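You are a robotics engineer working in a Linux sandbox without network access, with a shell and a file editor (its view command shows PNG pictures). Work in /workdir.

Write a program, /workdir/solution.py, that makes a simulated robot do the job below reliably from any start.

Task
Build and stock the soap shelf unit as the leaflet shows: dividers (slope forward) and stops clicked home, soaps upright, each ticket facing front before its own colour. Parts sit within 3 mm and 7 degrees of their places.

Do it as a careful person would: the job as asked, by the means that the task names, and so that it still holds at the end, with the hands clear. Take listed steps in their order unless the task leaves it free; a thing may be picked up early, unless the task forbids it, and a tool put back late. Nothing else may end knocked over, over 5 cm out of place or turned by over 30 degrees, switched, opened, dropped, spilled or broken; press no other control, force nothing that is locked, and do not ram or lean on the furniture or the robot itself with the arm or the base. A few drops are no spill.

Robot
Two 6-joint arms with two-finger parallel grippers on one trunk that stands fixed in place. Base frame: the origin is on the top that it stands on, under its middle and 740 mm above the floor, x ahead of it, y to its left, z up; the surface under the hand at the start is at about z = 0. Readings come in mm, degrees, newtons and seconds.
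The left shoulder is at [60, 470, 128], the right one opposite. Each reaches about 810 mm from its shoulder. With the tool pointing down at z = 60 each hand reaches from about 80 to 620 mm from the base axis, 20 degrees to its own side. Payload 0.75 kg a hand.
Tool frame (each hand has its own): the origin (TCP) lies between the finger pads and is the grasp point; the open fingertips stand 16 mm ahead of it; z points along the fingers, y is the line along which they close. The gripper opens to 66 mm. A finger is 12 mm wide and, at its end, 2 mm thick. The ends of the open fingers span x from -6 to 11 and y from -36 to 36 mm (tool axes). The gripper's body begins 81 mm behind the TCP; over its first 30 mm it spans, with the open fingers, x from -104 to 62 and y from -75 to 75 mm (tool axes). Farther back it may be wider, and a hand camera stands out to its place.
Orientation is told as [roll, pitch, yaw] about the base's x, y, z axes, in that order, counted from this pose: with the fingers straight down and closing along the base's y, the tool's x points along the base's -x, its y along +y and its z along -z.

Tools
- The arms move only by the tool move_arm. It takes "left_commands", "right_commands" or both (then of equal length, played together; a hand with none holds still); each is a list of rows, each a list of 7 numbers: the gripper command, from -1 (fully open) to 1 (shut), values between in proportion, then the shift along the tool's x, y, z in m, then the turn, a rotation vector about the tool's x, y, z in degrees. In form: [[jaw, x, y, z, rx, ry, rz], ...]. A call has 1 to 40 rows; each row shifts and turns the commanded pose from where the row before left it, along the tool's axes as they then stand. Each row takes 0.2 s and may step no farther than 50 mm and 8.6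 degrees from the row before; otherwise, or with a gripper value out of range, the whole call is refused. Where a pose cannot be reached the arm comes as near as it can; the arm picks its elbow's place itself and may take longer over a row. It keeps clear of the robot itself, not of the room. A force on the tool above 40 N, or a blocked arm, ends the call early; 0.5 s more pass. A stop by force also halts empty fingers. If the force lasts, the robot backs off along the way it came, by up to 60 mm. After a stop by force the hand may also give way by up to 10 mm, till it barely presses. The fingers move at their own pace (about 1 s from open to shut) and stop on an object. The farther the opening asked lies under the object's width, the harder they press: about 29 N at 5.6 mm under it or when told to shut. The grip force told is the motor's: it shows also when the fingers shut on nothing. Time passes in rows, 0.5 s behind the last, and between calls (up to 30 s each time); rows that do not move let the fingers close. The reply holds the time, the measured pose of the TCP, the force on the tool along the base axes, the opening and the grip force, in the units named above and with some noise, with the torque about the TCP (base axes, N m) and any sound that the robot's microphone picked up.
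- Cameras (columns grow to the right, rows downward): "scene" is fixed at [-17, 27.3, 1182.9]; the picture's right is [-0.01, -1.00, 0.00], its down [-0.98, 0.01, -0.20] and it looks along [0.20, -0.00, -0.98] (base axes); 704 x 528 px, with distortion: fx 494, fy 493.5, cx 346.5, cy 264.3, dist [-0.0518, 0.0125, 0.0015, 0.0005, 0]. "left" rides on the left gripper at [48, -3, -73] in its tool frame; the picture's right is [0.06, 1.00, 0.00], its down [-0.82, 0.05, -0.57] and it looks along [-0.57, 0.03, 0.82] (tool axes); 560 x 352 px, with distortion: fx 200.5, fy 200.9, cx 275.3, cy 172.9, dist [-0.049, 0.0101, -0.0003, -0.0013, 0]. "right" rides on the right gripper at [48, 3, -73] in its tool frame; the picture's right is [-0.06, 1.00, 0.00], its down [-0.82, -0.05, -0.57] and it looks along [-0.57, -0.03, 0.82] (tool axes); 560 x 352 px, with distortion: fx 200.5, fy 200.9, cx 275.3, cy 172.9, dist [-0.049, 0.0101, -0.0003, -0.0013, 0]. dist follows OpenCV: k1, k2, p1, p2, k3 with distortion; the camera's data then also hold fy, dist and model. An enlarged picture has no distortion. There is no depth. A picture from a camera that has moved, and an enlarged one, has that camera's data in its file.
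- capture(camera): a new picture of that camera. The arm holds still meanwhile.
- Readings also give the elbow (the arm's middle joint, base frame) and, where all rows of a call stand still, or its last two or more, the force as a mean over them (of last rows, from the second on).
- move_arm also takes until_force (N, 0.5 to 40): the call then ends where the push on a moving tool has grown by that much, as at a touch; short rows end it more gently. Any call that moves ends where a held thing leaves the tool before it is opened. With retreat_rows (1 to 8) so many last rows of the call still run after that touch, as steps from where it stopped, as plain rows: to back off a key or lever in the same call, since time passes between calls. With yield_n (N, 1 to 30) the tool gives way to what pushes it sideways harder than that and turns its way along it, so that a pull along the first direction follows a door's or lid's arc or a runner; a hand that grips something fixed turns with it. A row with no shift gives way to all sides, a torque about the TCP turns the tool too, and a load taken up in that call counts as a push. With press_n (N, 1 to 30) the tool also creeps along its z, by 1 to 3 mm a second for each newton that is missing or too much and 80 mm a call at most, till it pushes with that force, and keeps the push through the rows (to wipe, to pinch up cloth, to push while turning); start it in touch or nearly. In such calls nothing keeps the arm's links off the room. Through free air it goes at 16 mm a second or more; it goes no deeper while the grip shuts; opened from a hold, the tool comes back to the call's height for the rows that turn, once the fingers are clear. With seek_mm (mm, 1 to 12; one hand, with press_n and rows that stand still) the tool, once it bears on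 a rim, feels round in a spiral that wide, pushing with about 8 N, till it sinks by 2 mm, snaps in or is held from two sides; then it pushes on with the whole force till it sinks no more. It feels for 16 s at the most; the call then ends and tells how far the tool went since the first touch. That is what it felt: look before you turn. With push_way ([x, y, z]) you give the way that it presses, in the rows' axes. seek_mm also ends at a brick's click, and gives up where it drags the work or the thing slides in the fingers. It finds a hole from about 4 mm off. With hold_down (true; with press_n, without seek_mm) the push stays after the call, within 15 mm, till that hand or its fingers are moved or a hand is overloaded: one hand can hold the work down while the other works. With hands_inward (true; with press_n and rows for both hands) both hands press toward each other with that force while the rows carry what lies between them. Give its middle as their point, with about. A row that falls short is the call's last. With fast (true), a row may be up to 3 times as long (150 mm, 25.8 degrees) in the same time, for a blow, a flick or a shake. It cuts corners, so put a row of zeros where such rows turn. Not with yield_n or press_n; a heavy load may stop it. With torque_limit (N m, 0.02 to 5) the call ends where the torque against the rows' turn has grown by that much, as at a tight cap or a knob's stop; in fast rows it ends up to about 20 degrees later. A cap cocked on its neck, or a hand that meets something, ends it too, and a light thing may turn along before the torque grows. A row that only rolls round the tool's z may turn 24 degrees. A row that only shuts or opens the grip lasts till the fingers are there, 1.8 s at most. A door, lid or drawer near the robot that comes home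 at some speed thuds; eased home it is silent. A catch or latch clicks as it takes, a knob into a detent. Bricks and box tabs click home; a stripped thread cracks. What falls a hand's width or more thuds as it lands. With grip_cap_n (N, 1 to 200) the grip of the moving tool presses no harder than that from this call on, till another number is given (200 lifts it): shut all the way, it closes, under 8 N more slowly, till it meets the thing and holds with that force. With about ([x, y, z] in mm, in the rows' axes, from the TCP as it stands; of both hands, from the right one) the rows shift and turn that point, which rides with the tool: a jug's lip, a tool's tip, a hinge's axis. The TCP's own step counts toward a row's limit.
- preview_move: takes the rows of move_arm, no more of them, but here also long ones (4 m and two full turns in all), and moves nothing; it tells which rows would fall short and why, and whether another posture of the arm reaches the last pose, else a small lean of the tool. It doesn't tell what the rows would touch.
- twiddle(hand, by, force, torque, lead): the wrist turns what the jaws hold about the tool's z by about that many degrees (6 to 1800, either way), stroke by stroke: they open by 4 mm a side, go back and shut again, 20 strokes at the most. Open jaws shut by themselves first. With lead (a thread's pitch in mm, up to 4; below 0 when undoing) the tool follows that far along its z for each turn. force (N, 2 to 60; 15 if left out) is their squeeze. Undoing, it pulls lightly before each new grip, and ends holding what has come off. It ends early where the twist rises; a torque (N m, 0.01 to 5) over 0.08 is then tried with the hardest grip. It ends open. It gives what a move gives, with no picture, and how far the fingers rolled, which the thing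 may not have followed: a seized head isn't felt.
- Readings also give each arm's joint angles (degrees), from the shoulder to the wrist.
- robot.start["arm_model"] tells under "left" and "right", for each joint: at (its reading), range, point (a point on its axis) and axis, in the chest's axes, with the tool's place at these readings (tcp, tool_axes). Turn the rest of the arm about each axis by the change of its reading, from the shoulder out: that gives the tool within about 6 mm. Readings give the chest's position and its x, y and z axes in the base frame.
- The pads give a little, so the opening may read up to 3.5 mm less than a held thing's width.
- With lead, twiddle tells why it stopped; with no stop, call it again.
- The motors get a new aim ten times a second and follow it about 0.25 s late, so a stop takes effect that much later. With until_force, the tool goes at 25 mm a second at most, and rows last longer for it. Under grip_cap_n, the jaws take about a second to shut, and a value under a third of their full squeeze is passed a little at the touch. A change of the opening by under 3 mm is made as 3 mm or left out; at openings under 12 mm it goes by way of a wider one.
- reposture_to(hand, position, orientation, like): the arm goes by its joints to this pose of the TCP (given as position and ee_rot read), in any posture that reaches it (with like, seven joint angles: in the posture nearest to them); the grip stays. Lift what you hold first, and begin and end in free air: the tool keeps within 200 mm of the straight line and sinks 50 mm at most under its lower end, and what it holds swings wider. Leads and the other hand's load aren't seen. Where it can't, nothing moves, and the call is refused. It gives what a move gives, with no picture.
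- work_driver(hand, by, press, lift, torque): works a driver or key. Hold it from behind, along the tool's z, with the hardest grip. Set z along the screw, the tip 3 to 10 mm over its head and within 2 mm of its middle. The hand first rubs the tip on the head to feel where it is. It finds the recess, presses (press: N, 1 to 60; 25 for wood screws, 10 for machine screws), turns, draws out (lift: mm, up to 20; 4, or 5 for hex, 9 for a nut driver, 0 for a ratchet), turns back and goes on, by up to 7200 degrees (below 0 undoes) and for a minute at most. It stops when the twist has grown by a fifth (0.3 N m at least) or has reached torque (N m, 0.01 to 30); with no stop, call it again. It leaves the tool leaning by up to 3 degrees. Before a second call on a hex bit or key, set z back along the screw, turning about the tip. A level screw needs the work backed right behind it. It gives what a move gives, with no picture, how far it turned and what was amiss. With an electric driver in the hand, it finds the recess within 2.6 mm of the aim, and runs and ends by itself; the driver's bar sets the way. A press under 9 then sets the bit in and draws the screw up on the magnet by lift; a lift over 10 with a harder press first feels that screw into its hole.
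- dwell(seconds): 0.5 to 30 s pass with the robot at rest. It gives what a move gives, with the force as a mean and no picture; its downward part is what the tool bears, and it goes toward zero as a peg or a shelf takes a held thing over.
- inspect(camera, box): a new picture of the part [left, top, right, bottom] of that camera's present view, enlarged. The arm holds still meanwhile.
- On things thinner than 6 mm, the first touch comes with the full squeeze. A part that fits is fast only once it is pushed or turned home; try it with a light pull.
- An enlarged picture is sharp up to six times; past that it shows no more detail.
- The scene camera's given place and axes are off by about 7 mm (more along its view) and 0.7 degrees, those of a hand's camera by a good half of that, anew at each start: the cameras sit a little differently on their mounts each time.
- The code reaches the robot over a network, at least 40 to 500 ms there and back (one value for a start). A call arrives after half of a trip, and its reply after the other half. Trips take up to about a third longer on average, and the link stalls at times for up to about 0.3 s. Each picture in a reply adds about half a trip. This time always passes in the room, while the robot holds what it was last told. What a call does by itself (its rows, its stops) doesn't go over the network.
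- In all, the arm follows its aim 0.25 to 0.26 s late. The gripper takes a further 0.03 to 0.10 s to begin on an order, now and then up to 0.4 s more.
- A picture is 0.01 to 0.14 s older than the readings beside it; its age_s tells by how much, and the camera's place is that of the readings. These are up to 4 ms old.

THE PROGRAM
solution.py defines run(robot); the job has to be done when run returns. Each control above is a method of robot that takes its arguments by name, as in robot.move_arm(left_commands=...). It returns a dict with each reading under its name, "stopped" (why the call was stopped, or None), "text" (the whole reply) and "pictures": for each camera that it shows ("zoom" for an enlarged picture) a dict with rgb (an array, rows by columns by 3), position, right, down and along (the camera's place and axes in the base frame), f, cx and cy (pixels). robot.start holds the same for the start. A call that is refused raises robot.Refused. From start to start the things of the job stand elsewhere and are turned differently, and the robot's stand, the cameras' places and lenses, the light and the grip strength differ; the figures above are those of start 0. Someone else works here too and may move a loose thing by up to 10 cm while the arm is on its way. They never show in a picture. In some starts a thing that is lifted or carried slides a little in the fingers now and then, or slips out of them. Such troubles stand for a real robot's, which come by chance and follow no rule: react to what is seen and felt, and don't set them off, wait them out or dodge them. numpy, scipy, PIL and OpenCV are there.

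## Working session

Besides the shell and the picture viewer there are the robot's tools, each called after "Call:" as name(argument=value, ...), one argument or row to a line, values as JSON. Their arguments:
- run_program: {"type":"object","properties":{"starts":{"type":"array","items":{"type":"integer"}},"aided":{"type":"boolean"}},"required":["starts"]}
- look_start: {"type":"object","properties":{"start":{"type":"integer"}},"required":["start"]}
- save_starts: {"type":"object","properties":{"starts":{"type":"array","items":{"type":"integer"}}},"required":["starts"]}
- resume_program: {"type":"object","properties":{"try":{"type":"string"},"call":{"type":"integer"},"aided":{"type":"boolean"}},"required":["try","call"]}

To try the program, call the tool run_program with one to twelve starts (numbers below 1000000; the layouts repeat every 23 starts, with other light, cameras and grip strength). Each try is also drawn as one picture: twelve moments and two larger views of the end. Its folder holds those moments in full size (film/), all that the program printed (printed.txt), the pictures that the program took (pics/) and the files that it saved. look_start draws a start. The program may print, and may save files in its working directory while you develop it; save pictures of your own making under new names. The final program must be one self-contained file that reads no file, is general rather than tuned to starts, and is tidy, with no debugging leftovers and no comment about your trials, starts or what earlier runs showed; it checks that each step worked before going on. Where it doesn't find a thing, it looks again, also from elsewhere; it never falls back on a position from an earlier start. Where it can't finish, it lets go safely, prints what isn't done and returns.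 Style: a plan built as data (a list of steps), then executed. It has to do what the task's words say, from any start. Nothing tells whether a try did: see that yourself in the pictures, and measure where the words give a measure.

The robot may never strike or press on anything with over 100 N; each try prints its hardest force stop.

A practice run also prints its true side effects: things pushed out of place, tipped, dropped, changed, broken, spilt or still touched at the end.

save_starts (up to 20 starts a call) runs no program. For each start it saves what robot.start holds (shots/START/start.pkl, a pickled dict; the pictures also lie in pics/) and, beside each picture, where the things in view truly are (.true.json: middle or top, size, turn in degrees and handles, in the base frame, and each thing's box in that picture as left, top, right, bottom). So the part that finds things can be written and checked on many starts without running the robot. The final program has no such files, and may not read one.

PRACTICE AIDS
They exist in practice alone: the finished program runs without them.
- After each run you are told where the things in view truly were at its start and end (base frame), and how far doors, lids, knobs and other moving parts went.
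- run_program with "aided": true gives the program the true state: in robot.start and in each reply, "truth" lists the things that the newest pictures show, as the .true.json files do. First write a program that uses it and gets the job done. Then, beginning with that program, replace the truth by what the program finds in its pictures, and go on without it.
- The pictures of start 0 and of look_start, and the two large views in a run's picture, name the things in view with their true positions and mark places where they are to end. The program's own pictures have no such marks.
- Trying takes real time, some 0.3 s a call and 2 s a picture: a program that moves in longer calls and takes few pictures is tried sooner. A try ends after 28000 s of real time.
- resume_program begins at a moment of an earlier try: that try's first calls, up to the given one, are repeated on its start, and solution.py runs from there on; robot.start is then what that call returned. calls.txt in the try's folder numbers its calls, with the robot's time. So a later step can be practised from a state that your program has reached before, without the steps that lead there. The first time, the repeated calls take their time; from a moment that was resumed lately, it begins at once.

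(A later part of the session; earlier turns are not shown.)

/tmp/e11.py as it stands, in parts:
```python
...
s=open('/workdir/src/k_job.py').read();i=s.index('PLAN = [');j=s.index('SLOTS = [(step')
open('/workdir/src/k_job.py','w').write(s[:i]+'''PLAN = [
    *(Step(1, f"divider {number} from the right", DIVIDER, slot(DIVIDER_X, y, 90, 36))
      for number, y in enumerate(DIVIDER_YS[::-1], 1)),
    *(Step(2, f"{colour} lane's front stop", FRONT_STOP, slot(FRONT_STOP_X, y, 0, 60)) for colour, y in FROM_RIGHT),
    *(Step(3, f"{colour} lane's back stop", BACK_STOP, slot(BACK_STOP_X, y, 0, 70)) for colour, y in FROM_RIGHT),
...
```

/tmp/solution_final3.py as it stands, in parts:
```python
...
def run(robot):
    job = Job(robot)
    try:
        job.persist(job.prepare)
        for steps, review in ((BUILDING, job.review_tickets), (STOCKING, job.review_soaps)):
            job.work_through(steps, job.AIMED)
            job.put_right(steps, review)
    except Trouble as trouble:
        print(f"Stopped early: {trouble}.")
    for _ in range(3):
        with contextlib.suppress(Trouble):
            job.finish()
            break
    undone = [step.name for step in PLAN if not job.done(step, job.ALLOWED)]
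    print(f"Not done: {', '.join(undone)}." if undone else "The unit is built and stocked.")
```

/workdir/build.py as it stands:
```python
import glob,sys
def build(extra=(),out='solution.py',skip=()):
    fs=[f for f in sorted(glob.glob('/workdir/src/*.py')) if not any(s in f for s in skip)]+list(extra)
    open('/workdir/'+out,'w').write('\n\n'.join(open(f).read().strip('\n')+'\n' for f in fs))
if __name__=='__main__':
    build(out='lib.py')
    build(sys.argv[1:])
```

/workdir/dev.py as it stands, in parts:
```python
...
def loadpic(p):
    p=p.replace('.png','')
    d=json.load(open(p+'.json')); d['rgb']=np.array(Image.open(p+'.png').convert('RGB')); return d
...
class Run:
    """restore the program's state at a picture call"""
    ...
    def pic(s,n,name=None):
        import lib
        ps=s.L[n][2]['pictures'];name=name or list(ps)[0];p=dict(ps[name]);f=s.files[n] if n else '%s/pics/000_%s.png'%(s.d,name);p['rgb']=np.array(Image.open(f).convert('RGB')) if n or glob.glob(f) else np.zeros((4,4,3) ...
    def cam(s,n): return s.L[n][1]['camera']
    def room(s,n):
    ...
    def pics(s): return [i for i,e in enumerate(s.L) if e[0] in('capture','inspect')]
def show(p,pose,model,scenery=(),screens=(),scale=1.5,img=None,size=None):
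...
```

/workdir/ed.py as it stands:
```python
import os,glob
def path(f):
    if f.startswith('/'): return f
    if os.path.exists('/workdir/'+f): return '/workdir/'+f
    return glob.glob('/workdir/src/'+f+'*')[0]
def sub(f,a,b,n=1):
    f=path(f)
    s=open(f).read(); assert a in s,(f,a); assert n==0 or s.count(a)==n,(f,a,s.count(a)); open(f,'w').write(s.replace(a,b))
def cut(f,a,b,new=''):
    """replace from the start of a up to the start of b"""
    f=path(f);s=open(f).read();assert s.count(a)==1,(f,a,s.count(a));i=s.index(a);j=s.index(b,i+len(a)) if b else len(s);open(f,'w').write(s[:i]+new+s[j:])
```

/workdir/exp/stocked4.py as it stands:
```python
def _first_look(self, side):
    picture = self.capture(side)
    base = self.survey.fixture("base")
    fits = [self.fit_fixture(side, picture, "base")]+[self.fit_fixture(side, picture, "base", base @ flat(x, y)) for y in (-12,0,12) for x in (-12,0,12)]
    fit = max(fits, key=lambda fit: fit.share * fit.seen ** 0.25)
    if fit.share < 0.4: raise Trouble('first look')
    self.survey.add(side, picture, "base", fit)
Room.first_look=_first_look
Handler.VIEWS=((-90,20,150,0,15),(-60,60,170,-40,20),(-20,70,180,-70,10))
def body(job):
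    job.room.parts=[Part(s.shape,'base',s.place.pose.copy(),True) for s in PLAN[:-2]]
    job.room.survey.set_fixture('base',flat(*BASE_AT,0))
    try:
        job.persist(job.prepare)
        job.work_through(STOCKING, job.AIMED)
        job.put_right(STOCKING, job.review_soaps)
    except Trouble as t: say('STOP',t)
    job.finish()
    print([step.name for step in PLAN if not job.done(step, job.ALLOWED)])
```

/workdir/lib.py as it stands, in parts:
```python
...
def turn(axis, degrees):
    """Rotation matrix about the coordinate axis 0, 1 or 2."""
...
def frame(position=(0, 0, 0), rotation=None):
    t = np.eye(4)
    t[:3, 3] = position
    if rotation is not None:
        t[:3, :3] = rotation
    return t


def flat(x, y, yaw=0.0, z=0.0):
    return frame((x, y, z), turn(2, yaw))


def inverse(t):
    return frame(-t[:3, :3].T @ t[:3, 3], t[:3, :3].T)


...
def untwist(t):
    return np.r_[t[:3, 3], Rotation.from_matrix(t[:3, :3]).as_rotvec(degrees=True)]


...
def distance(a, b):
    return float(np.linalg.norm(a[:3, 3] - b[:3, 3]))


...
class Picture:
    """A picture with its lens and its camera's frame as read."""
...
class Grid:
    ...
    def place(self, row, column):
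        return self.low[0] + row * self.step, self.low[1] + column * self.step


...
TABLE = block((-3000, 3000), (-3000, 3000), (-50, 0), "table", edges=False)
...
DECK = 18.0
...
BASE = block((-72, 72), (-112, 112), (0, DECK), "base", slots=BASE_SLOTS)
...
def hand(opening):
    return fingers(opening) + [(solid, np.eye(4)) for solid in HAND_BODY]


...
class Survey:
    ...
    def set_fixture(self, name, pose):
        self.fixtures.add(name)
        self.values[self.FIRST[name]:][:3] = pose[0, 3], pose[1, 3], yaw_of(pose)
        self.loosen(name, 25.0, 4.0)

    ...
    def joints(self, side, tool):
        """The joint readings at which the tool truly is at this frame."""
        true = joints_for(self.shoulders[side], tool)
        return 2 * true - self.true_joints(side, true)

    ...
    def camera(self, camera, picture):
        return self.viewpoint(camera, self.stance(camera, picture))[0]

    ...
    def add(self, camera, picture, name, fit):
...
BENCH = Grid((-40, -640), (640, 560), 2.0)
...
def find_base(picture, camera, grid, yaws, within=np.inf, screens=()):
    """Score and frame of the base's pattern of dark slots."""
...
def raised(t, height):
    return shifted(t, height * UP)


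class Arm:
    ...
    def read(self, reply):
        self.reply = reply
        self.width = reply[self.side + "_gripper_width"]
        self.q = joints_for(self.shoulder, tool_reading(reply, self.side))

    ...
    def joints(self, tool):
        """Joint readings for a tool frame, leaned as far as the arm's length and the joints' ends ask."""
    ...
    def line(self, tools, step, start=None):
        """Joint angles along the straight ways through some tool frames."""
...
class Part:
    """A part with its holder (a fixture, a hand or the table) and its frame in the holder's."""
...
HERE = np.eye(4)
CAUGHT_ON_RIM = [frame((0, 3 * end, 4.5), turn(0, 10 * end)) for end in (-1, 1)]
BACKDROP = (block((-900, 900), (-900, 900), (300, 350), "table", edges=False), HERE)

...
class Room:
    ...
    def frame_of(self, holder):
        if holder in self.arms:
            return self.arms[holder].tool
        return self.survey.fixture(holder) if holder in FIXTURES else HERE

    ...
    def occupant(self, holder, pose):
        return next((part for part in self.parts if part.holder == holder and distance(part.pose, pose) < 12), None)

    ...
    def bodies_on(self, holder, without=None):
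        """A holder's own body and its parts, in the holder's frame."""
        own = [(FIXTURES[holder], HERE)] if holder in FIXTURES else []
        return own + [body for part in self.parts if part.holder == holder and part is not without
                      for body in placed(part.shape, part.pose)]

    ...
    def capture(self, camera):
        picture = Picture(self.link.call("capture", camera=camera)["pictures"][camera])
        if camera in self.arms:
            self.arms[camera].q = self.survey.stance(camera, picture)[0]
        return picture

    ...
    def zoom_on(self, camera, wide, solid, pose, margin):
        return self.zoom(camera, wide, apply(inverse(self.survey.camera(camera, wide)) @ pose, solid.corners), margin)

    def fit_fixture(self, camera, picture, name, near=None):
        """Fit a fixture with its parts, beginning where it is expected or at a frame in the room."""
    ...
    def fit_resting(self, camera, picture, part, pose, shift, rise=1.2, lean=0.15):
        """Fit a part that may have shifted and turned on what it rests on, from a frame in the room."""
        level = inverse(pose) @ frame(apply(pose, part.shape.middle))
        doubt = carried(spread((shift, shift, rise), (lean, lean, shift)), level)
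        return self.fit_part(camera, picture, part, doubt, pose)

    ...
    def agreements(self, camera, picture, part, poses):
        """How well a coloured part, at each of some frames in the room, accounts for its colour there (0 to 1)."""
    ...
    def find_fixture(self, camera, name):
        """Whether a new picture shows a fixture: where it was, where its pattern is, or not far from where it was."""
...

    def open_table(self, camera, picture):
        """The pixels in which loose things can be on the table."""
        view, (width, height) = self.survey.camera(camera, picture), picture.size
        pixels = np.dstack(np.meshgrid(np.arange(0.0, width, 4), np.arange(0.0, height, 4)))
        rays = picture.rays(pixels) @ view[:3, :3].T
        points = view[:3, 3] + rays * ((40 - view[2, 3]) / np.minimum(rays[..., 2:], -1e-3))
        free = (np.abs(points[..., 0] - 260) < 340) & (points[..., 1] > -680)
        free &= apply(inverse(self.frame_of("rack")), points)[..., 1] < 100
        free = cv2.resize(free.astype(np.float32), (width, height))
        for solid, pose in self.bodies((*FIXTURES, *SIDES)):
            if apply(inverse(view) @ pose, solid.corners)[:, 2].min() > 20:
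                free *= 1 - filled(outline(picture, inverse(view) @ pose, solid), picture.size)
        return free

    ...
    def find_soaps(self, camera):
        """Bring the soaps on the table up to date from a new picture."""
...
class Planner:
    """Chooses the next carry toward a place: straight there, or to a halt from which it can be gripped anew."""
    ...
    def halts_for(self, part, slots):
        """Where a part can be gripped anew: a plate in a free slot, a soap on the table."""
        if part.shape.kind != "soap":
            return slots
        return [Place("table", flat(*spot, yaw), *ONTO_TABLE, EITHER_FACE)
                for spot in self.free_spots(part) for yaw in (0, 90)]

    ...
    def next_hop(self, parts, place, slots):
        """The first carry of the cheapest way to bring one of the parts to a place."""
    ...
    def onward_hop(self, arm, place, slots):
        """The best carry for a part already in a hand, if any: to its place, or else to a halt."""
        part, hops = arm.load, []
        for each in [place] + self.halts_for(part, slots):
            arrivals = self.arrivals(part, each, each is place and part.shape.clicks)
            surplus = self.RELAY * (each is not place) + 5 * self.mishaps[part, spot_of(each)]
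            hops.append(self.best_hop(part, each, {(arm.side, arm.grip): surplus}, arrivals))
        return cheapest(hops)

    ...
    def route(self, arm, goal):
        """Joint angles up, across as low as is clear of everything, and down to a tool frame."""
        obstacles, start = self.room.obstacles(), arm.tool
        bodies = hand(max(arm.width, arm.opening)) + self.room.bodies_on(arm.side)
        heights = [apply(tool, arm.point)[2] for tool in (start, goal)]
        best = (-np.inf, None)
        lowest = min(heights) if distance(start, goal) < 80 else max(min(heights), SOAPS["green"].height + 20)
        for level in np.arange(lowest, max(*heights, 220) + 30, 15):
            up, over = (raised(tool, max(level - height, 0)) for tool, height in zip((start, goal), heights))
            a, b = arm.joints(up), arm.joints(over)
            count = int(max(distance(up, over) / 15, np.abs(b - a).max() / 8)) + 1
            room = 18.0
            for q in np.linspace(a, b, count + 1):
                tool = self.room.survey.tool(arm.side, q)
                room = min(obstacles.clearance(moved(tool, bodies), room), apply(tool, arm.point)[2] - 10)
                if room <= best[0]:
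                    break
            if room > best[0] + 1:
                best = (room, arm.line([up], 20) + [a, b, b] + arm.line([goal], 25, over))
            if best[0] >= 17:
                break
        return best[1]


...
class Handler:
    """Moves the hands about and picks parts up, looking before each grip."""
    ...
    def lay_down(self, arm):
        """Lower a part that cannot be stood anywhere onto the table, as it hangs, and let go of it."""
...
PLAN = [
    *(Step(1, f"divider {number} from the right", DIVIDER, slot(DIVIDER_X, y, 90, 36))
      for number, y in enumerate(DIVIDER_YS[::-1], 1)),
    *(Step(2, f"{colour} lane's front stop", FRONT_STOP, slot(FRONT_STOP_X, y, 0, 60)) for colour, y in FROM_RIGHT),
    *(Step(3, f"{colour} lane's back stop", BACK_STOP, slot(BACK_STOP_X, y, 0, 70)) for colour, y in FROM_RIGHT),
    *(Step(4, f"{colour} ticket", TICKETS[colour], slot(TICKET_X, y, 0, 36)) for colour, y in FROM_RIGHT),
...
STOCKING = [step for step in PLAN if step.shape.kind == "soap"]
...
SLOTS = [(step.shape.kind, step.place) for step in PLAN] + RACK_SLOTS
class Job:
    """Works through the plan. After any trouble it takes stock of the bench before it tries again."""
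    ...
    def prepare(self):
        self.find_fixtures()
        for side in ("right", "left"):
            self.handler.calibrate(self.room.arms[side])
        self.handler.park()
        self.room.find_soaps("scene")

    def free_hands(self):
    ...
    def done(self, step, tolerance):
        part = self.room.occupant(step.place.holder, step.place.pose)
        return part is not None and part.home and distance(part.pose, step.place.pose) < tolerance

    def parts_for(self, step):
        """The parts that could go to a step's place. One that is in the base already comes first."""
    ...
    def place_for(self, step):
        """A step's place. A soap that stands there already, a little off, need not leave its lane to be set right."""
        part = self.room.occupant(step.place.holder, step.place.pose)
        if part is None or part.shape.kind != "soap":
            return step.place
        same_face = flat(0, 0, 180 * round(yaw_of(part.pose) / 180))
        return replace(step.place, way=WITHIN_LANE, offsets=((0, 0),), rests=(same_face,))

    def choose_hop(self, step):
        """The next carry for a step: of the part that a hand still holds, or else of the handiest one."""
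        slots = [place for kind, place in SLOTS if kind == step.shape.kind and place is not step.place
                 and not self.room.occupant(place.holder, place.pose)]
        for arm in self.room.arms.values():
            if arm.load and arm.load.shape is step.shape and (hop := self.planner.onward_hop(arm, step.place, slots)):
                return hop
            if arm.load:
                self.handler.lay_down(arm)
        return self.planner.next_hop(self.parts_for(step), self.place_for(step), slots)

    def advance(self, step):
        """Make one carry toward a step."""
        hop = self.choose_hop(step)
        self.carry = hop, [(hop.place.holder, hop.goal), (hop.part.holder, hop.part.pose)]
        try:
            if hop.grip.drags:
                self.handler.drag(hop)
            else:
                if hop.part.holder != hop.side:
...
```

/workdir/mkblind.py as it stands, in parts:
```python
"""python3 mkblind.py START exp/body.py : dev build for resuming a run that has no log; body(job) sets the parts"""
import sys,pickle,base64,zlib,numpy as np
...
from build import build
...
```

```bash
cd /workdir && cp -r src /tmp/src_run52 && python3 - <<'E'
from ed import sub
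sub('i_planning','''        """Joint angles up, across as low as is clear of everything, and down to a tool frame."""
        obstacles, start = self.room.obstacles(), arm.tool
        bodies = hand(max(arm.width, arm.opening)) + self.room.bodies_on(arm.side)
''','''        """Joint angles up, across as low as is clear of everything, and down to a tool frame.
        A soap is held gently and may come to hang lower, so it is given more room beneath it."""
        obstacles, start = self.room.obstacles(), arm.tool
        bodies = hand(max(arm.width, arm.opening)) + self.room.bodies_on(arm.side)
        headroom = 15 * bool(arm.load and arm.load.shape.kind == "soap" and distance(start, goal) >= 80)
''')
sub('i_planning','''                best = (room, arm.line([up], 20) + [a, b, b] + arm.line([goal], 25, over))
            if best[0] >= 17:
                break
        return best[1]''','''                best = (room, level)
            if best[0] >= 17:
                break
        up, over = (raised(tool, max(best[1] + headroom - height, 0)) for tool, height in zip((start, goal), heights))
        return arm.line([up], 20) + [arm.joints(up)] + [arm.joints(over)] * 2 + arm.line([goal], 25, over)''')
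sub('i_planning','''        """The best carry for a part already in a hand, if any: to its place, or else to a halt."""
        part, hops = arm.load, []
        for each in [place] + self.halts_for(part, slots):''','''        """The best carry for a part already in a hand, if any: to its place if it has one, or else to a halt."""
        part, hops = arm.load, []
        for each in filter(None, [place, *self.halts_for(part, slots)]):''')
sub('h_room','''BACKDROP = (''','''TIPPED_BACK = frame((-15.4, 0, DECK + 7.9), turn(1, 35.6))
BACKDROP = (''')
sub('h_room','''    def open_table(self''','''    def find_tipped(self):
        """Note the soaps in the base that have tipped back, and lie between the two stops of their lanes."""
        base = self.frame_of("base")
        soaps = [part for part in self.parts if part.shape.kind == "soap" and part.holder == "base" and part.upright]
        picture = self.zoom_on("scene", self.capture("scene"), BASE, base, 30) if soaps else None
        for part in soaps:
            tipped = flat(0, part.pose[1, 3]) @ TIPPED_BACK
            stands, lies = self.agreements("scene", picture, part, [base @ part.pose, base @ tipped])
            if lies > max(stands + 0.15, 0.6):
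                part.pose, part.home = tipped, False

    def open_table(self''')
sub('k_job','''        self.room.find_soaps("scene")
        if self.carry and''','''        self.room.find_tipped()
        self.room.find_soaps("scene")
        if self.carry and''')
sub('k_job','''        """The next carry for a step: of the part that a hand still holds, or else of the handiest one."""
        slots = [place for kind, place in SLOTS if kind == step.shape.kind and place is not step.place
                 and not self.room.occupant(place.holder, place.pose)]
        for arm in self.room.arms.values():
            if arm.load and arm.load.shape is step.shape and (hop := self.planner.onward_hop(arm, step.place, slots)):
                return hop
            if arm.load:
                self.handler.lay_down(arm)
        return self.planner.next_hop(self.parts_for(step), self.place_for(step), slots)

    def advance(self, step):
        """Make one carry toward a step."""
        hop = self.choose_hop(step)
''','''        """The next carry for a step: of the part that a hand still holds, or else of the handiest one."""
        def slots_for(shape):
            return [place for kind, place in SLOTS if kind == shape.kind and place is not step.place
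                    and not self.room.occupant(place.holder, place.pose)]

        for arm in self.room.arms.values():
            if arm.load:
                due = arm.load.shape is step.shape and not self.room.occupant(step.place.holder, step.place.pose)
                if hop := self.planner.onward_hop(arm, step.place if due else None, slots_for(arm.load.shape)):
                    return hop
                self.handler.lay_down(arm)
        return self.planner.next_hop(self.parts_for(step), self.place_for(step), slots_for(step.shape))

    def advance(self, step):
        """Make one carry toward a step, or first toward an earlier one whose soap no longer stands in its place."""
        step = next((other for other in STOCKING if other.stage < step.stage and not self.done(other, np.inf)), step)
        hop = self.choose_hop(step)
''')
E
python3 build.py && awk 'length>120' solution.py | wc -l
cat > /tmp/tip.py <<'E'
import sys,pickle,glob,time;sys.path.insert(0,'/workdir')
import lib,numpy as np,cv2
from lib import *
from dev import Run,loadpic,show
from mont import mont
st=pickle.load(open('/workdir/shots/149/start.pkl','rb'))
class Fake:
    start=st;Refused=KeyError
d='/workdir/runs/052_start149/pics/'
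job=Job(Fake());R=job.room
R.parts=[Part(s.shape,'base',s.place.pose.copy(),True) for s in PLAN[:-3]]
R.survey.set_fixture('base',flat(283,-50,0));R.survey.set_fixture('rack',flat(218,184,5))
ims=[]
for n,(w,z) in enumerate((('618_scene','619_zoom'),('694_scene','695_zoom'))):
    wide,zoom=Picture(loadpic(d+w)),Picture(loadpic(d+z))
    if n==0:
        _,pose=find_base(wide,R.survey.camera('scene',wide),BENCH,np.arange(-20,21,2));R.survey.set_fixture('base',pose)
    for _ in range(2):
        f=R.fit_fixture('scene',zoom,'base');R.survey.add('scene',zoom,'base',f)
    base=R.frame_of('base');print(f.share,base[:3,3])
    for p in R.parts[-3:]:
        print(p.shape.material,R.agreements('scene',zoom,p,[base@p.pose,base@flat(0,p.pose[1,3])@TIPPED_BACK]))
R.capture=lambda c:wide;R.zoom=lambda *a,**k:zoom
R.find_tipped();print([(p.upright,p.home) for p in R.parts[-3:]])
for p in R.parts[-3:]:
    f=R.fit_resting('scene',zoom,p,base@p.pose,2,lean=3);print(untwist(inverse(base@p.pose)@f.pose).round(1),f.share)
cv2.imwrite('/tmp/m.png',show(zoom,inverse(R.survey.camera('scene',zoom)),R.bodies(('base',)),[(TABLE,HERE)],[],1.3)[...,::-1])
# planning on a calibrated room of the same layout
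r=Run('032_start80');n=536;R=r.room(n);job.room=R;job.planner=Planner(R);job.handler=Handler(R,job.planner)
for p in R.parts:
    if p.holder=='base' and p.shape.kind=='soap' and p.shape.material!='green': p.pose,p.home=flat(0,p.pose[1,3])@TIPPED_BACK,False
R.find_soaps=lambda c:None;job.handler.cameras=lambda:['scene']
for i in range(8):
    step=STOCKING[3];t=time.time()
    if job.done(step,2): break
    step = next((other for other in STOCKING if other.stage < step.stage and not job.done(other, np.inf)), step)
    h=job.choose_hop(step);print(step.name,h.side,h.part.holder,'->',h.place.holder,h.place.pose[:2,3],h.grip.width,h.grip.depth,round(h.cost,1),round(time.time()-t,1))
    R.arms[h.side].load=None;h.part.holder,h.part.pose,h.part.home=h.place.holder,h.goal,h.place.pose is step.place.pose
# false alarms on wide pictures with standing soaps
worst=[]
for run in sorted(glob.glob('/workdir/runs/050_*')):
    r=Run(run.split('/')[-1])
    ns=[n for n in r.pics() if r.cam(n)=='scene' and r.L[n][0]=='capture' and any(k[0]=='S' and h=='base' for k,h,_,_ in r.L[n][3]['parts'])]
    for n in ns[::2]:
        R=r.room(n);p=Picture(r.pic(n));base=R.frame_of('base')
        for part in R.parts:
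            if part.shape.kind=='soap' and part.holder=='base':
                a=R.agreements('scene',p,part,[base@part.pose,base@flat(0,part.pose[1,3])@TIPPED_BACK]);worst.append((round(a[1]-a[0],2),round(a[1],2),run[-3:],n))
print(len(worst),sorted(worst)[-6:])
E
timeout 200 python3 /tmp/tip.py
```

```text
0
0.20249728555917484 [209.96 148.34   0.  ]
orange [0.32 0.24]
green [0. 0.]
pink [0. 0.]
0.20501022494887522 [200.68 145.33   0.  ]
orange [0.32 0.24]
green [0. 0.]
pink [0. 0.]
[(np.True_, True), (np.True_, True), (np.True_, True)]
[ 3.3 -1.   0.2  0.3 -1.5 -4.7] 0.8675799086757991
[ 0.  0. -0. -0.  0.  0.] 0.0
[ 0.  0. -0. -0.  0.  0.] 0.0
front orange soap right right -> table [135.  60.] 54 17 7.0 0.0
front orange soap right base -> table [ 135. -210.] 27 17 8.2 2.3
front orange soap right table -> base [-12. -64.] 54 17 0.1 0.4
front pink soap right base -> table [185.   0.] 54 17 8.6 2.4
front pink soap right table -> base [-12.   0.] 27 17 0.6 0.5
back orange soap right table -> base [ 16.7 -64. ] 54 17 0.4 0.2
116 [(np.float32(-0.06), np.float32(0.69), '146', 632), (np.float32(-0.06), np.float32(0.71), '136', 574), (np.float32(-0.05), np.float32(0.68), '148', 648), (np.float32(-0.05), np.float32(0.73), '146', 687), (np.float32(-0.04), np.float32(0.67), '144', 647), (np.float32(-0.04), np.float32(0.73), '139', 536)]
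```

View /tmp/m.png

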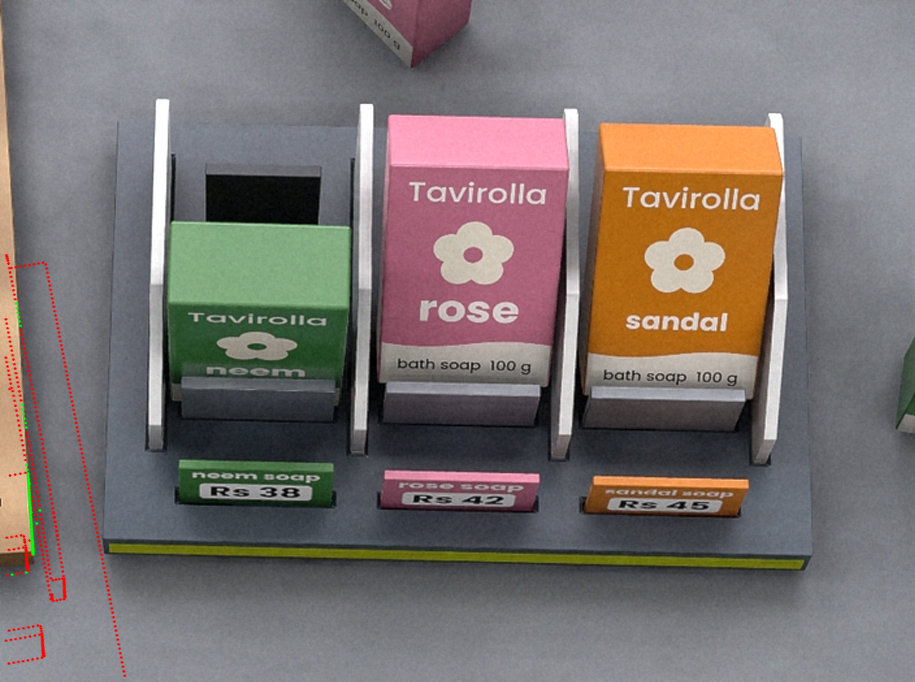

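```bash
cd /workdir && sed -i 's/^    if n==0:$/    if 0:/' /tmp/tip.py && sed -i '/^# planning/,$d' /tmp/tip.py && timeout 100 python3 /tmp/tip.py; awk 'NR>=590 && NR<=650' runs/052_start149/calls.txt | tr '\n' ';' | sed 's/ s / /g'
```

```text
0.1980711339056751 [291.93 -27.67   0.  ]
orange [0.09 0.39]
green [0.21 0.5 ]
pink [0.12 0.39]
0.18426013195098964 [290.08 -26.55   0.  ]
orange [0.1 0.4]
green [0.21 0.51]
pink [0.12 0.39]
[(np.True_, True), (np.True_, True), (np.True_, True)]
[ 0.7  0.6 -0.3 -1.5 -3.4 -1.2] 0.4054500412881915
[-1.8  2.8 -0.5  1.6 -2.2 -1.6] 0.31906976744186055
[-1.3  2.8 -0.2  1.9  1.   0.2] 0.2408462164361269
590 954.2 move_arm;591 961.0 move_arm;592 961.2 capture;593 961.5 inspect;594 962.8 capture;595 963.1 inspect;596 963.5 capture;597 964.0 capture;598 973.0 move_arm;599 973.2 capture;600 975.4 move_arm;601 975.6 capture;602 976.8 move_arm;603 978.5 move_arm;604 978.7 capture;605 979.9 move_arm;606 981.0 move_arm;607 982.0 move_arm;608 982.9 move_arm;609 984.2 move_arm;610 986.3 move_arm;611 986.5 capture;612 993.0 move_arm;613 993.2 capture;614 1003.7 move_arm;615 1003.9 capture;616 1005.5 move_arm;617 1005.7 capture;618 1007.0 move_arm;619 1008.7 move_arm;620 1008.9 capture;621 1010.2 move_arm;622 1011.5 move_arm;623 1012.6 move_arm;624 1013.7 move_arm;625 1014.6 move_arm;626 1016.3 move_arm;627 1017.4 move_arm;628 1019.1 move_arm;629 1025.3 move_arm;630 1025.5 capture;631 1027.8 move_arm;632 1028.1 capture;633 1033.4 move_arm;634 1034.6 move_arm;635 1035.7 move_arm;636 1036.8 move_arm;637 1037.7 move_arm;638 1038.8 move_arm;639 1040.0 move_arm;640 1040.9 move_arm;641 1041.8 move_arm;642 1042.7 move_arm;643 1044.4 move_arm;644 1044.6 capture;645 1046.1 move_arm;646 1054.3 move_arm;647 1054.5 capture;648 1054.8 inspect;649 1056.1 capture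;650 1056.5 inspect;
```

View /tmp/m.png

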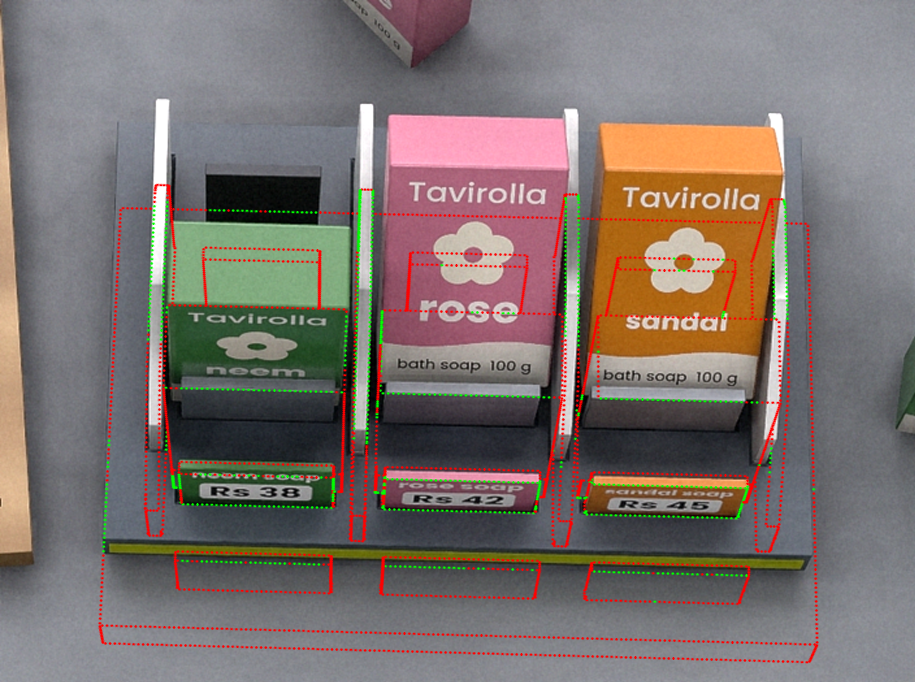

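```bash
cd /workdir && python3 - <<'E'
s=open('/tmp/tip.py').read()
s=s.replace("R.parts=[Part(s.shape","R.capture=lambda c:Picture(loadpic(d+'006_scene'));R.zoom=lambda *a,**k:Picture(loadpic(d+'007_zoom'));print(R.find_fixture('scene','base'),R.frame_of('base')[:3,3])\nR.parts=[Part(s.shape").replace("R.survey.set_fixture('base',flat(283,-50,0));","")
open('/tmp/tip.py','w').write(s)
E
timeout 100 python3 /tmp/tip.py; grep -n "capture\|inspect" runs/052_start149/calls.txt | awk '{print $2,$4}' | sed -n '255,300p' | tr '\n' ';'; python3 - <<'E'
import glob
fs=sorted((f for f in glob.glob('/workdir/runs/052_start149/pics/*.png') if '/000_' not in f),key=lambda f:int(f.split('/')[-1].split('_')[0]))
cs=[l.split() for l in open('/workdir/runs/052_start149/calls.txt') if 'capture' in l or 'inspect' in l]
print(len(fs),len(cs))
print([(f.split('/')[-1][:-4],c[0]) for f,c in zip(fs,cs) if 600<int(f.split('/')[-1].split('_')[0])<662])
E
```

```text
True [285.52 -46.87   0.  ]
0.4808216687874933 [286.34 -45.13   0.  ]
orange [0.38 0.79]
green [0.79 0.45]
pink [0.34 0.76]
0.4891054351773394 [286.11 -44.63   0.  ]
orange [0.38 0.82]
green [0.79 0.45]
pink [0.34 0.76]
[(np.False_, False), (np.True_, True), (np.False_, False)]
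[ 1.3 -1.3 -0.1 -0.  -2.1  0.9] 0.7588652482269505
[-0.4  0.9  1.   0.3 -0.  -0.3] 0.9703429101019462
[ 0.7 -0.2  0.6  0.5 -0.3  1.1] 0.5945945945945947
1172.1 capture;1178.8 capture;1184.7 capture;1193.7 capture;1195.4 capture;1198.6 capture;1211.5 capture;1217.9 capture;1218.2 inspect;1219.4 capture;1219.7 inspect;1220.1 capture;1220.6 capture;1239.1 capture;1240.1 inspect;1245.1 capture;1246.8 capture;1248.9 capture;1260.1 capture;1262.3 capture;1269.8 capture;1270.2 inspect;1271.5 capture;1271.8 inspect;1272.3 capture;1272.8 capture;1280.3 capture;1282.9 capture;1285.4 capture;1293.0 capture;1293.3 inspect;1294.7 capture;1295.0 inspect;1295.5 capture;1296.0 capture;1304.5 capture;1306.8 capture;1310.3 capture;1316.1 capture;1322.6 capture;1329.7 capture;1331.5 capture;1333.6 capture;1346.5 capture;1353.9 capture;1354.2 inspect;515 515
[('602_scene', '556'), ('604_right', '558'), ('606_right', '560'), ('609_right', '563'), ('615_right', '569'), ('618_scene', '572'), ('619_zoom', '573'), ('620_scene', '574'), ('621_zoom', '575'), ('622_scene', '576'), ('623_scene', '577'), ('625_right', '579'), ('628_scene', '582'), ('629_zoom', '583'), ('630_scene', '584'), ('631_zoom', '585'), ('632_scene', '586'), ('633_scene', '587'), ('635_right', '589'), ('638_scene', '592'), ('639_zoom', '593'), ('640_scene', '594'), ('641_zoom', '595'), ('642_scene', '596'), ('643_scene', '597'), ('645_right', '599'), ('647_right', '601'), ('650_right', '604'), ('657_right', '611'), ('659_scene', '613'), ('661_right', '615')]
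```

View /tmp/m.png

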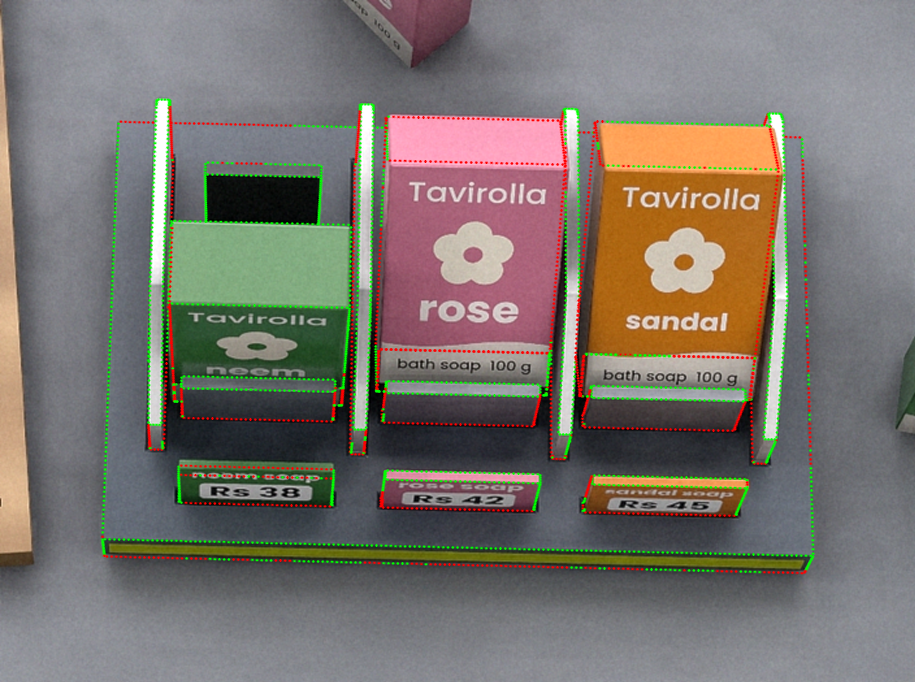

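```bash
cd /workdir && (echo "BASE_AT=(286,-46)"; sed -e 's/PLAN\[:-2\]/PLAN[:-3]/' -e 's/        job.persist(job.prepare)/        job.find_fixtures();job.room.find_tipped();say([(p.upright,p.home) for p in job.room.parts[-3:]]);job.persist(job.prepare)/' -e 's/job.work_through(STOCKING, job.AIMED)/job.work_through(STOCKING[3:], job.AIMED)/' exp/stocked4.py) > exp/tipped.py && python3 mkblind.py 149 exp/tipped.py && tail -18 solution.py | cut -c1-160
```

```text
    fits = [self.fit_fixture(side, picture, "base")]+[self.fit_fixture(side, picture, "base", base @ flat(x, y)) for y in (-12,0,12) for x in (-12,0,12)]
    fit = max(fits, key=lambda fit: fit.share * fit.seen ** 0.25)
    if fit.share < 0.4: raise Trouble('first look')
    self.survey.add(side, picture, "base", fit)
Room.first_look=_first_look
Handler.VIEWS=((-90,20,150,0,15),(-60,60,170,-40,20),(-20,70,180,-70,10))
def body(job):
    job.room.parts=[Part(s.shape,'base',s.place.pose.copy(),True) for s in PLAN[:-3]]
    job.room.survey.set_fixture('base',flat(*BASE_AT,0))
    try:
        job.find_fixtures();job.room.find_tipped();say([(p.upright,p.home) for p in job.room.parts[-3:]]);job.persist(job.prepare)
        job.work_through(STOCKING[3:], job.AIMED)
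        job.put_right(STOCKING, job.review_soaps)
    except Trouble as t: say('STOP',t)
    job.finish()
    print([step.name for step in PLAN if not job.done(step, job.ALLOWED)])

def _run(robot): body(_restored(robot))
```

Call:
resume_program(
  try="052_start149",
  call=613,
)

```text
start 149: the program ran to its end; ended at 1857 s after 498 calls; force stops 0; side effects: none; picture: runs/054_start149/film.png
truly, at the start (base frame, mm): green price ticket middle [218.0, 184.0, 23.0], turned -85.0 degrees; green soap carton middle [52.0, -231.0, 42.0], turned 9.0 degrees; green soap carton middle [269.0, -221.0, 42.0], turned -99.0 degrees; pink price ticket middle [224.0, 120.0, 23.0], turned -85.0 degrees; pink soap carton middle [323.0, -217.0, 42.0], turned -97.0 degrees; pink soap carton middle [413.0, -26.0, 42.0], turned -137.0 degrees; orange price ticket middle [212.0, 247.0, 23.0], turned -85.0 degrees; orange soap carton middle [397.0, -296.0, 42.0], turned 62.0 degrees; orange soap carton middle [49.0, -115.0, 42.0], turned -65.0 degrees; divider middle [347.0, 196.0, 35.0], turned -175.0 degrees; divider middle [383.0, 199.0, 35.0], turned -175.0 degrees; divider middle [419.0, 202.0, 35.0], turned -175.0 degrees; divider middle [455.0, 206.0, 35.0], turned -175.0 degrees; front stop middle [252.0, 251.0, 23.0], turned -85.0 degrees; back stop middle [299.0, 255.0, 36.0], turned -85.0 degrees; front stop middle [258.0, 187.0, 23.0], turned -85.0 degrees
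truly, at the end (base frame, mm): green price ticket middle [227.0, 14.0, 26.0], turned -90.0 degrees; green soap carton middle [271.0, 15.0, 60.0], turned -90.0 degrees; green soap carton middle [299.0, 13.0, 60.0], turned -90.0 degrees; pink price ticket middle [226.0, -50.0, 26.0], turned -90.0 degrees; pink soap carton middle [300.0, -50.0, 60.0], turned -90.0 degrees; pink soap carton middle [271.0, -51.0, 60.0], turned -90.0 degrees; orange price ticket middle [226.0, -114.0, 26.0], turned -90.0 degrees; orange soap carton middle [299.0, -114.0, 60.0], turned 89.0 degrees; orange soap carton middle [270.0, -115.0, 60.0], turned -90.0 degrees; divider middle [292.0, -146.0, 38.0], turned -90.0 degrees; divider middle [292.0, -82.0, 38.0], turned -90.0 degrees; divider middle [292.0, -18.0, 38.0], turned -90.0 degrees; divider middle [292.0, 46.0, 38.0], turned -90.0 degrees; front stop middle [255.0, 14.0, 26.0], turned -90.0 degrees; back stop middle [323.0, 14.0, 39.0], turned -90.0 degrees; front stop middle [255.0, -50.0, 26.0], turned -90.0 degrees
[]
```

```bash
cd /workdir; grep -E "HOP|TROUBLE|LOSE|STEP |REVIEW|ONWARD|LAY|!!|put |STOP|True" runs/054_start149/log.txt | grep -v "seat True" | cut -c1-170
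```

```text
  12  1000 [(np.False_, False), (np.True_, True), (np.False_, False)]
  20  1012   fingers right True [ 50.6   2.  -77. ]
  29  1037   fingers left True [ 46.8  -3.6 -67.3]
  39  1056 STEP back orange soap
  40  1056 HOP right base [-15.4 -64. ] -> table [ 135. -180.] 27/17/5 yaw 90 8.21
  52  1084 LOSE Sorange base [ 269.  -116.    25.9]
  52  1084 TROUBLE take the fingers missed a soap
  64  1101 SEEK True base
  66  1107 HOP right base [-13.5 -67.1] -> table [ 135. -120.] 27/17/-0 yaw 90 13.81
  80  1134 LOSE Sorange base [ 270.7 -116.3   26.7]
  80  1134 TROUBLE take the fingers missed a soap
  92  1150 SEEK True base
  94  1156 HOP right base [-13.9 -65.9] -> table [ 135. -120.] 27/17/10 yaw 90 17.02
 104  1179 LOSE Sorange base [ 269.7 -116.3   26.4]
 104  1179 TROUBLE take the fingers missed a soap
 116  1195 SEEK True base
 118  1202 HOP right base [-13.8 -65.6] -> table [160.  60.] 27/17/-0 yaw -90 22.79
 132  1228 LOSE Sorange base [ 271.4 -114.6   26.2]
 132  1228 TROUBLE take the fingers missed a soap
 144  1245 SEEK True base
 146  1250 HOP right base [-13.4 -64.2] -> table [ 135. -120.] 27/17/16 yaw 90 23.69
 156  1273 LOSE Sorange base [ 270.5 -116.2   27.3]
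 156  1273 TROUBLE take the fingers missed a soap
 168  1290 SEEK True base
 170  1296 HOP right base [-13.8 -65.7] -> table [160.  60.] 27/17/5 yaw -90 29.36
 186  1325 LOSE Sorange base [ 271.  -115.6   26.4]
 186  1325 TROUBLE take the fingers missed a soap
 198  1341 SEEK True base
 200  1346 HOP right base [-14.  -63.7] -> table [ 135. -120.] 27/17/-5 yaw 90 30.12
 215  1375 LOSE Sorange base [ 271.3 -115.4   26.8]
 215  1375 TROUBLE take the fingers missed a soap
 227  1391 SEEK True base
 229  1397 HOP right base [-14. -65.] -> table [160.  60.] 27/17/-5 yaw -90 35.73
 257  1440   put [-1.2 -0.7  0.   0.   0.   0.2]
 259  1446 HOP right table [130.7 122.3] -> base [-12. -64.] 54/17/16 yaw 0 1.23
 291  1500   put [-0.4 -0.5  0.   0.   0.  -0.1]
 293  1505 HOP right base [-15.4   0. ] -> table [ 135. -210.] 54/17/10 yaw 0 8.63
 301  1520 LOSE Spink base [268.5 -51.8  25.9]
 302  1520 TROUBLE take a soap is not where it was
 302  1520 TROUBLE carry_out back orange soap: a soap is not where it was
 302  1520 STEP back green soap
 313  1537 SEEK True base
 315  1543 HOP right base [-16.3   0.6] -> table [185.   0.] 54/17/5 yaw 0 11.69
 319  1553 LOSE Spink base [268.4 -51.9  29.1]
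 320  1553 TROUBLE take a soap is not where it was
 331  1570 SEEK True base
 333  1575 HOP left base [-16.4  -0.4] -> table [135. -90.] 27/17/24 yaw -90 12.66
 337  1587 LOSE Spink base [269.6 -49.3  29.4]
 338  1587 TROUBLE take a soap is not where it was
 349  1608 SEEK True base
 351  1614 HOP right base [-12.1  -0.1] -> table [135. -30.] 27/17/5 yaw 90 17.77
 375  1654   put [ 0.4 -2.4  0.   0.   0.   0. ]
 377  1660 HOP right table [413.9 -25.5] -> base [-12.   0.] 27/17/5 yaw -90 0.91
 410  1707   put [   0.5   -1.4    0.     0.     0.  -179.6]
 412  1713 HOP right table [ 269.6 -220.4] -> base [16.7 64. ] 54/17/-0 yaw 180 0.94
 437  1751   put [ -0.4  -0.8   0.    0.    0.  179.8]
 437  1751 STEP END back green soap
 437  1751 STEP back pink soap
 439  1757 HOP right table [135.4 -32.4] -> base [16.7  0. ] 54/6/-0 yaw 0 10.16
 464  1795   put [ 0.5  0.1  0.   0.   0.  -0.1]
 464  1795 STEP END back pink soap
 464  1795 STEP back orange soap
 466  1801 HOP right table [160.7  58.8] -> base [ 16.7 -64. ] 54/6/-0 yaw 0 24.08
 491  1842   put [-0.3  0.   0.   0.   0.  -0.5]
 491  1842 STEP END back orange soap
 497  1851 REVIEW [('fo', -0.4, -0.8, 0.0, 1), ('fg', -0.1, 0.6, 0.0, 1), ('fp', 0.3, -0.8, 0.0, 1), ('bo', -0.3, -0.0, 0.0, 1), ('bg', -0.4, -0.9, 0.0, 1), ('bp', 0.7, 0
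```

```bash
cd /workdir && grep -E "jaw 0|part soap|NOT SHOWN|HOP" runs/054_start149/log.txt | awk '$1>=40 && $1<=135 || $1>=229 && $1<=245 || $1>=293 && $1<=365' | cut -c1-130; python3 build.py && cp solution.py /tmp/solution_final4.py && awk 'length>120' solution.py | wc -l; python3 -c "import solution"
```

```text
  40  1056 HOP right base [-15.4 -64. ] -> table [ 135. -180.] 27/17/5 yaw 90 8.21
  42  1068   part soap [-0.2 -2.2  0.3 -0.1 -0.1  0.2] 188 0.84 0.80 
  44  1070   part soap [-0.2  0.   0.6  0.2 -0.2 -0.3] 142 0.65 0.73 
  46  1072   part soap [ 0.2  0.   0.6 -0.1 -0.2  0.1] 253 1.00 0.98 
  52  1084   jaw 0 31.10 8.90 [ 0.3 -1.  -0.7  0.3 -0.1  0. ]
  64  1101   part soap [ 1.1 -3.1  1.8 -0.6 -2.1  0.1] 195 0.81 0.78 
  66  1107 HOP right base [-13.5 -67.1] -> table [ 135. -120.] 27/17/-0 yaw 90 13.81
  68  1115   part soap [-0.1  0.   0.   0.   0.   0.1] 202 0.90 0.86 
  70  1117   part soap [ 0.1  0.4 -0.1  0.2  0.  -0.3] 172 0.75 0.80 
  72  1120   part soap [ 0.6  0.3 -0.7  0.2 -0.2 -0.3] 193 0.83 0.85 
  80  1134   jaw 0 30.80 9.10 [ 0.4 -0.5 -0.3  0.3  0.1 -0.2]
  92  1150   part soap [-0.1  1.2 -0.5  0.6  0.3  0. ] 195 0.92 0.87 
  94  1156 HOP right base [-13.9 -65.9] -> table [ 135. -120.] 27/17/10 yaw 90 17.02
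  96  1165   part soap [ 0.1 -0.2  0.1  0.  -0.1  0.1] 184 0.87 0.85 
  98  1167   part soap [ 0.   0.   0.1  0.1 -0.1 -0.1] 178 0.85 0.85 
 100  1169   part soap [ 0.1  0.1 -0.6 -0.1  0.   0.1] 152 0.99 0.99 
 104  1179   jaw 0 31.90 9.10 [ 0.7 -0.7 -0.8  0.3  0.  -0.2]
 116  1195   part soap [0.2 0.3 0.  0.3 0.  0.2] 195 0.91 0.86 
 118  1202 HOP right base [-13.8 -65.6] -> table [160.  60.] 27/17/-0 yaw -90 22.79
 120  1210   part soap [-0.2  0.9  0.7  0.2 -0.1 -0.3] 212 0.80 0.73 
 122  1212   part soap [ 0.   0.   0.2 -0.1  0.   0. ] 119 1.00 0.99 
 124  1214   part soap [ 0.  -0.1 -0.2 -0.1  0.   0.1] 111 0.96 0.88 
 132  1228   jaw 0 31.10 10.20 [-0.6  1.1  0.8 -0.1 -0.1 -0.1]
 229  1397 HOP right base [-14. -65.] -> table [160.  60.] 27/17/-5 yaw -90 35.73
 231  1405   part soap [ 0.2  0.5  0.5 -0.1 -0.1  0.2] 182 0.73 0.74 
 233  1407   part soap [ 0.   0.5  0.4  0.3  0.  -0.3] 229 0.96 0.90 
 236  1410   part soap [ 0.1 -0.1 -0.6 -0.1  0.   0.1] 105 0.94 0.87 
 241  1417   jaw 0 26.60 9.70 [-0.2 -1.2 -0.5  0.1 -0.1 -0.2]
 293  1505 HOP right base [-15.4   0. ] -> table [ 135. -210.] 54/17/10 yaw 0 8.63
 295  1514   part soap [-1.9  0.6  1.1  1.   0.  -1.4] 143 0.50 0.53 
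 297  1516   part soap [-1.4 -0.9  1.9 -0.7  0.   1. ] 119 0.46 0.46 
 301  1520   part soap [-1.4  0.1  1.9  0.1  0.  -0.1] 81 0.34 0.41 
 301  1520 NOT SHOWN 0.34 0.84
 313  1537   part soap [-2.6  0.6  2.1  1.  -0.1  0.4] 143 0.52 0.54 
 315  1543 HOP right base [-16.3   0.6] -> table [185.   0.] 54/17/5 yaw 0 11.69
 317  1551   part soap [-0.2 -0.7  0.1 -0.5  0.1  0.7] 131 0.44 0.48 
 319  1553   part soap [-0.4  0.7  0.1  0.5  0.1 -0.7] 113 0.38 0.44 
 319  1553 NOT SHOWN 0.38 0.81
 331  1570   part soap [-0.2 -0.9  0.1 -0.7 -0.2  0.3] 145 0.43 0.49 
 333  1575 HOP left base [-16.4  -0.4] -> table [135. -90.] 27/17/24 yaw -90 12.66
 335  1585   part soap [ 0.4  2.7  0.5  0.9 -0.1 -1.3] 103 0.41 0.50 
 337  1587   part soap [-0.5  0.9  0.8  0.1  0.  -0.1] 95 0.40 0.55 
 337  1587 NOT SHOWN 0.40 0.81
 338  1587   part soap [ 1.9  4.6  1.5  0.   0.  -1.4] 49 0.33 0.27 
 338  1587   part soap [  1.4  -5.    0.7 -11.2   0.1   0. ] 177 0.41 0.42 
 338  1587   part soap [-2.   0.2 -4.6  0.   8.9 -0.1] 189 0.68 0.68 
 349  1608   part soap [ 5.4  0.2 -0.2 -0.3 -3.5 -0.9] 180 0.81 0.76 
 351  1614 HOP right base [-12.1  -0.1] -> table [135. -30.] 27/17/5 yaw 90 17.77
 353  1623   part soap [-0.1 -1.2  0.2 -0.3  0.1  0.6] 212 0.89 0.85 
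 355  1625   part soap [ 0.6  0.8 -0.3  0.5 -0.1 -0.8] 175 0.80 0.83 
 358  1629   part soap [ 0.8 -0.5 -1.4 -0.3  0.   0.4] 128 0.77 0.79 
 362  1635   jaw 0 26.90 9.40 [ 0.2  0.6 -0.1 -0.1 -0.1 -0.1]
0
```

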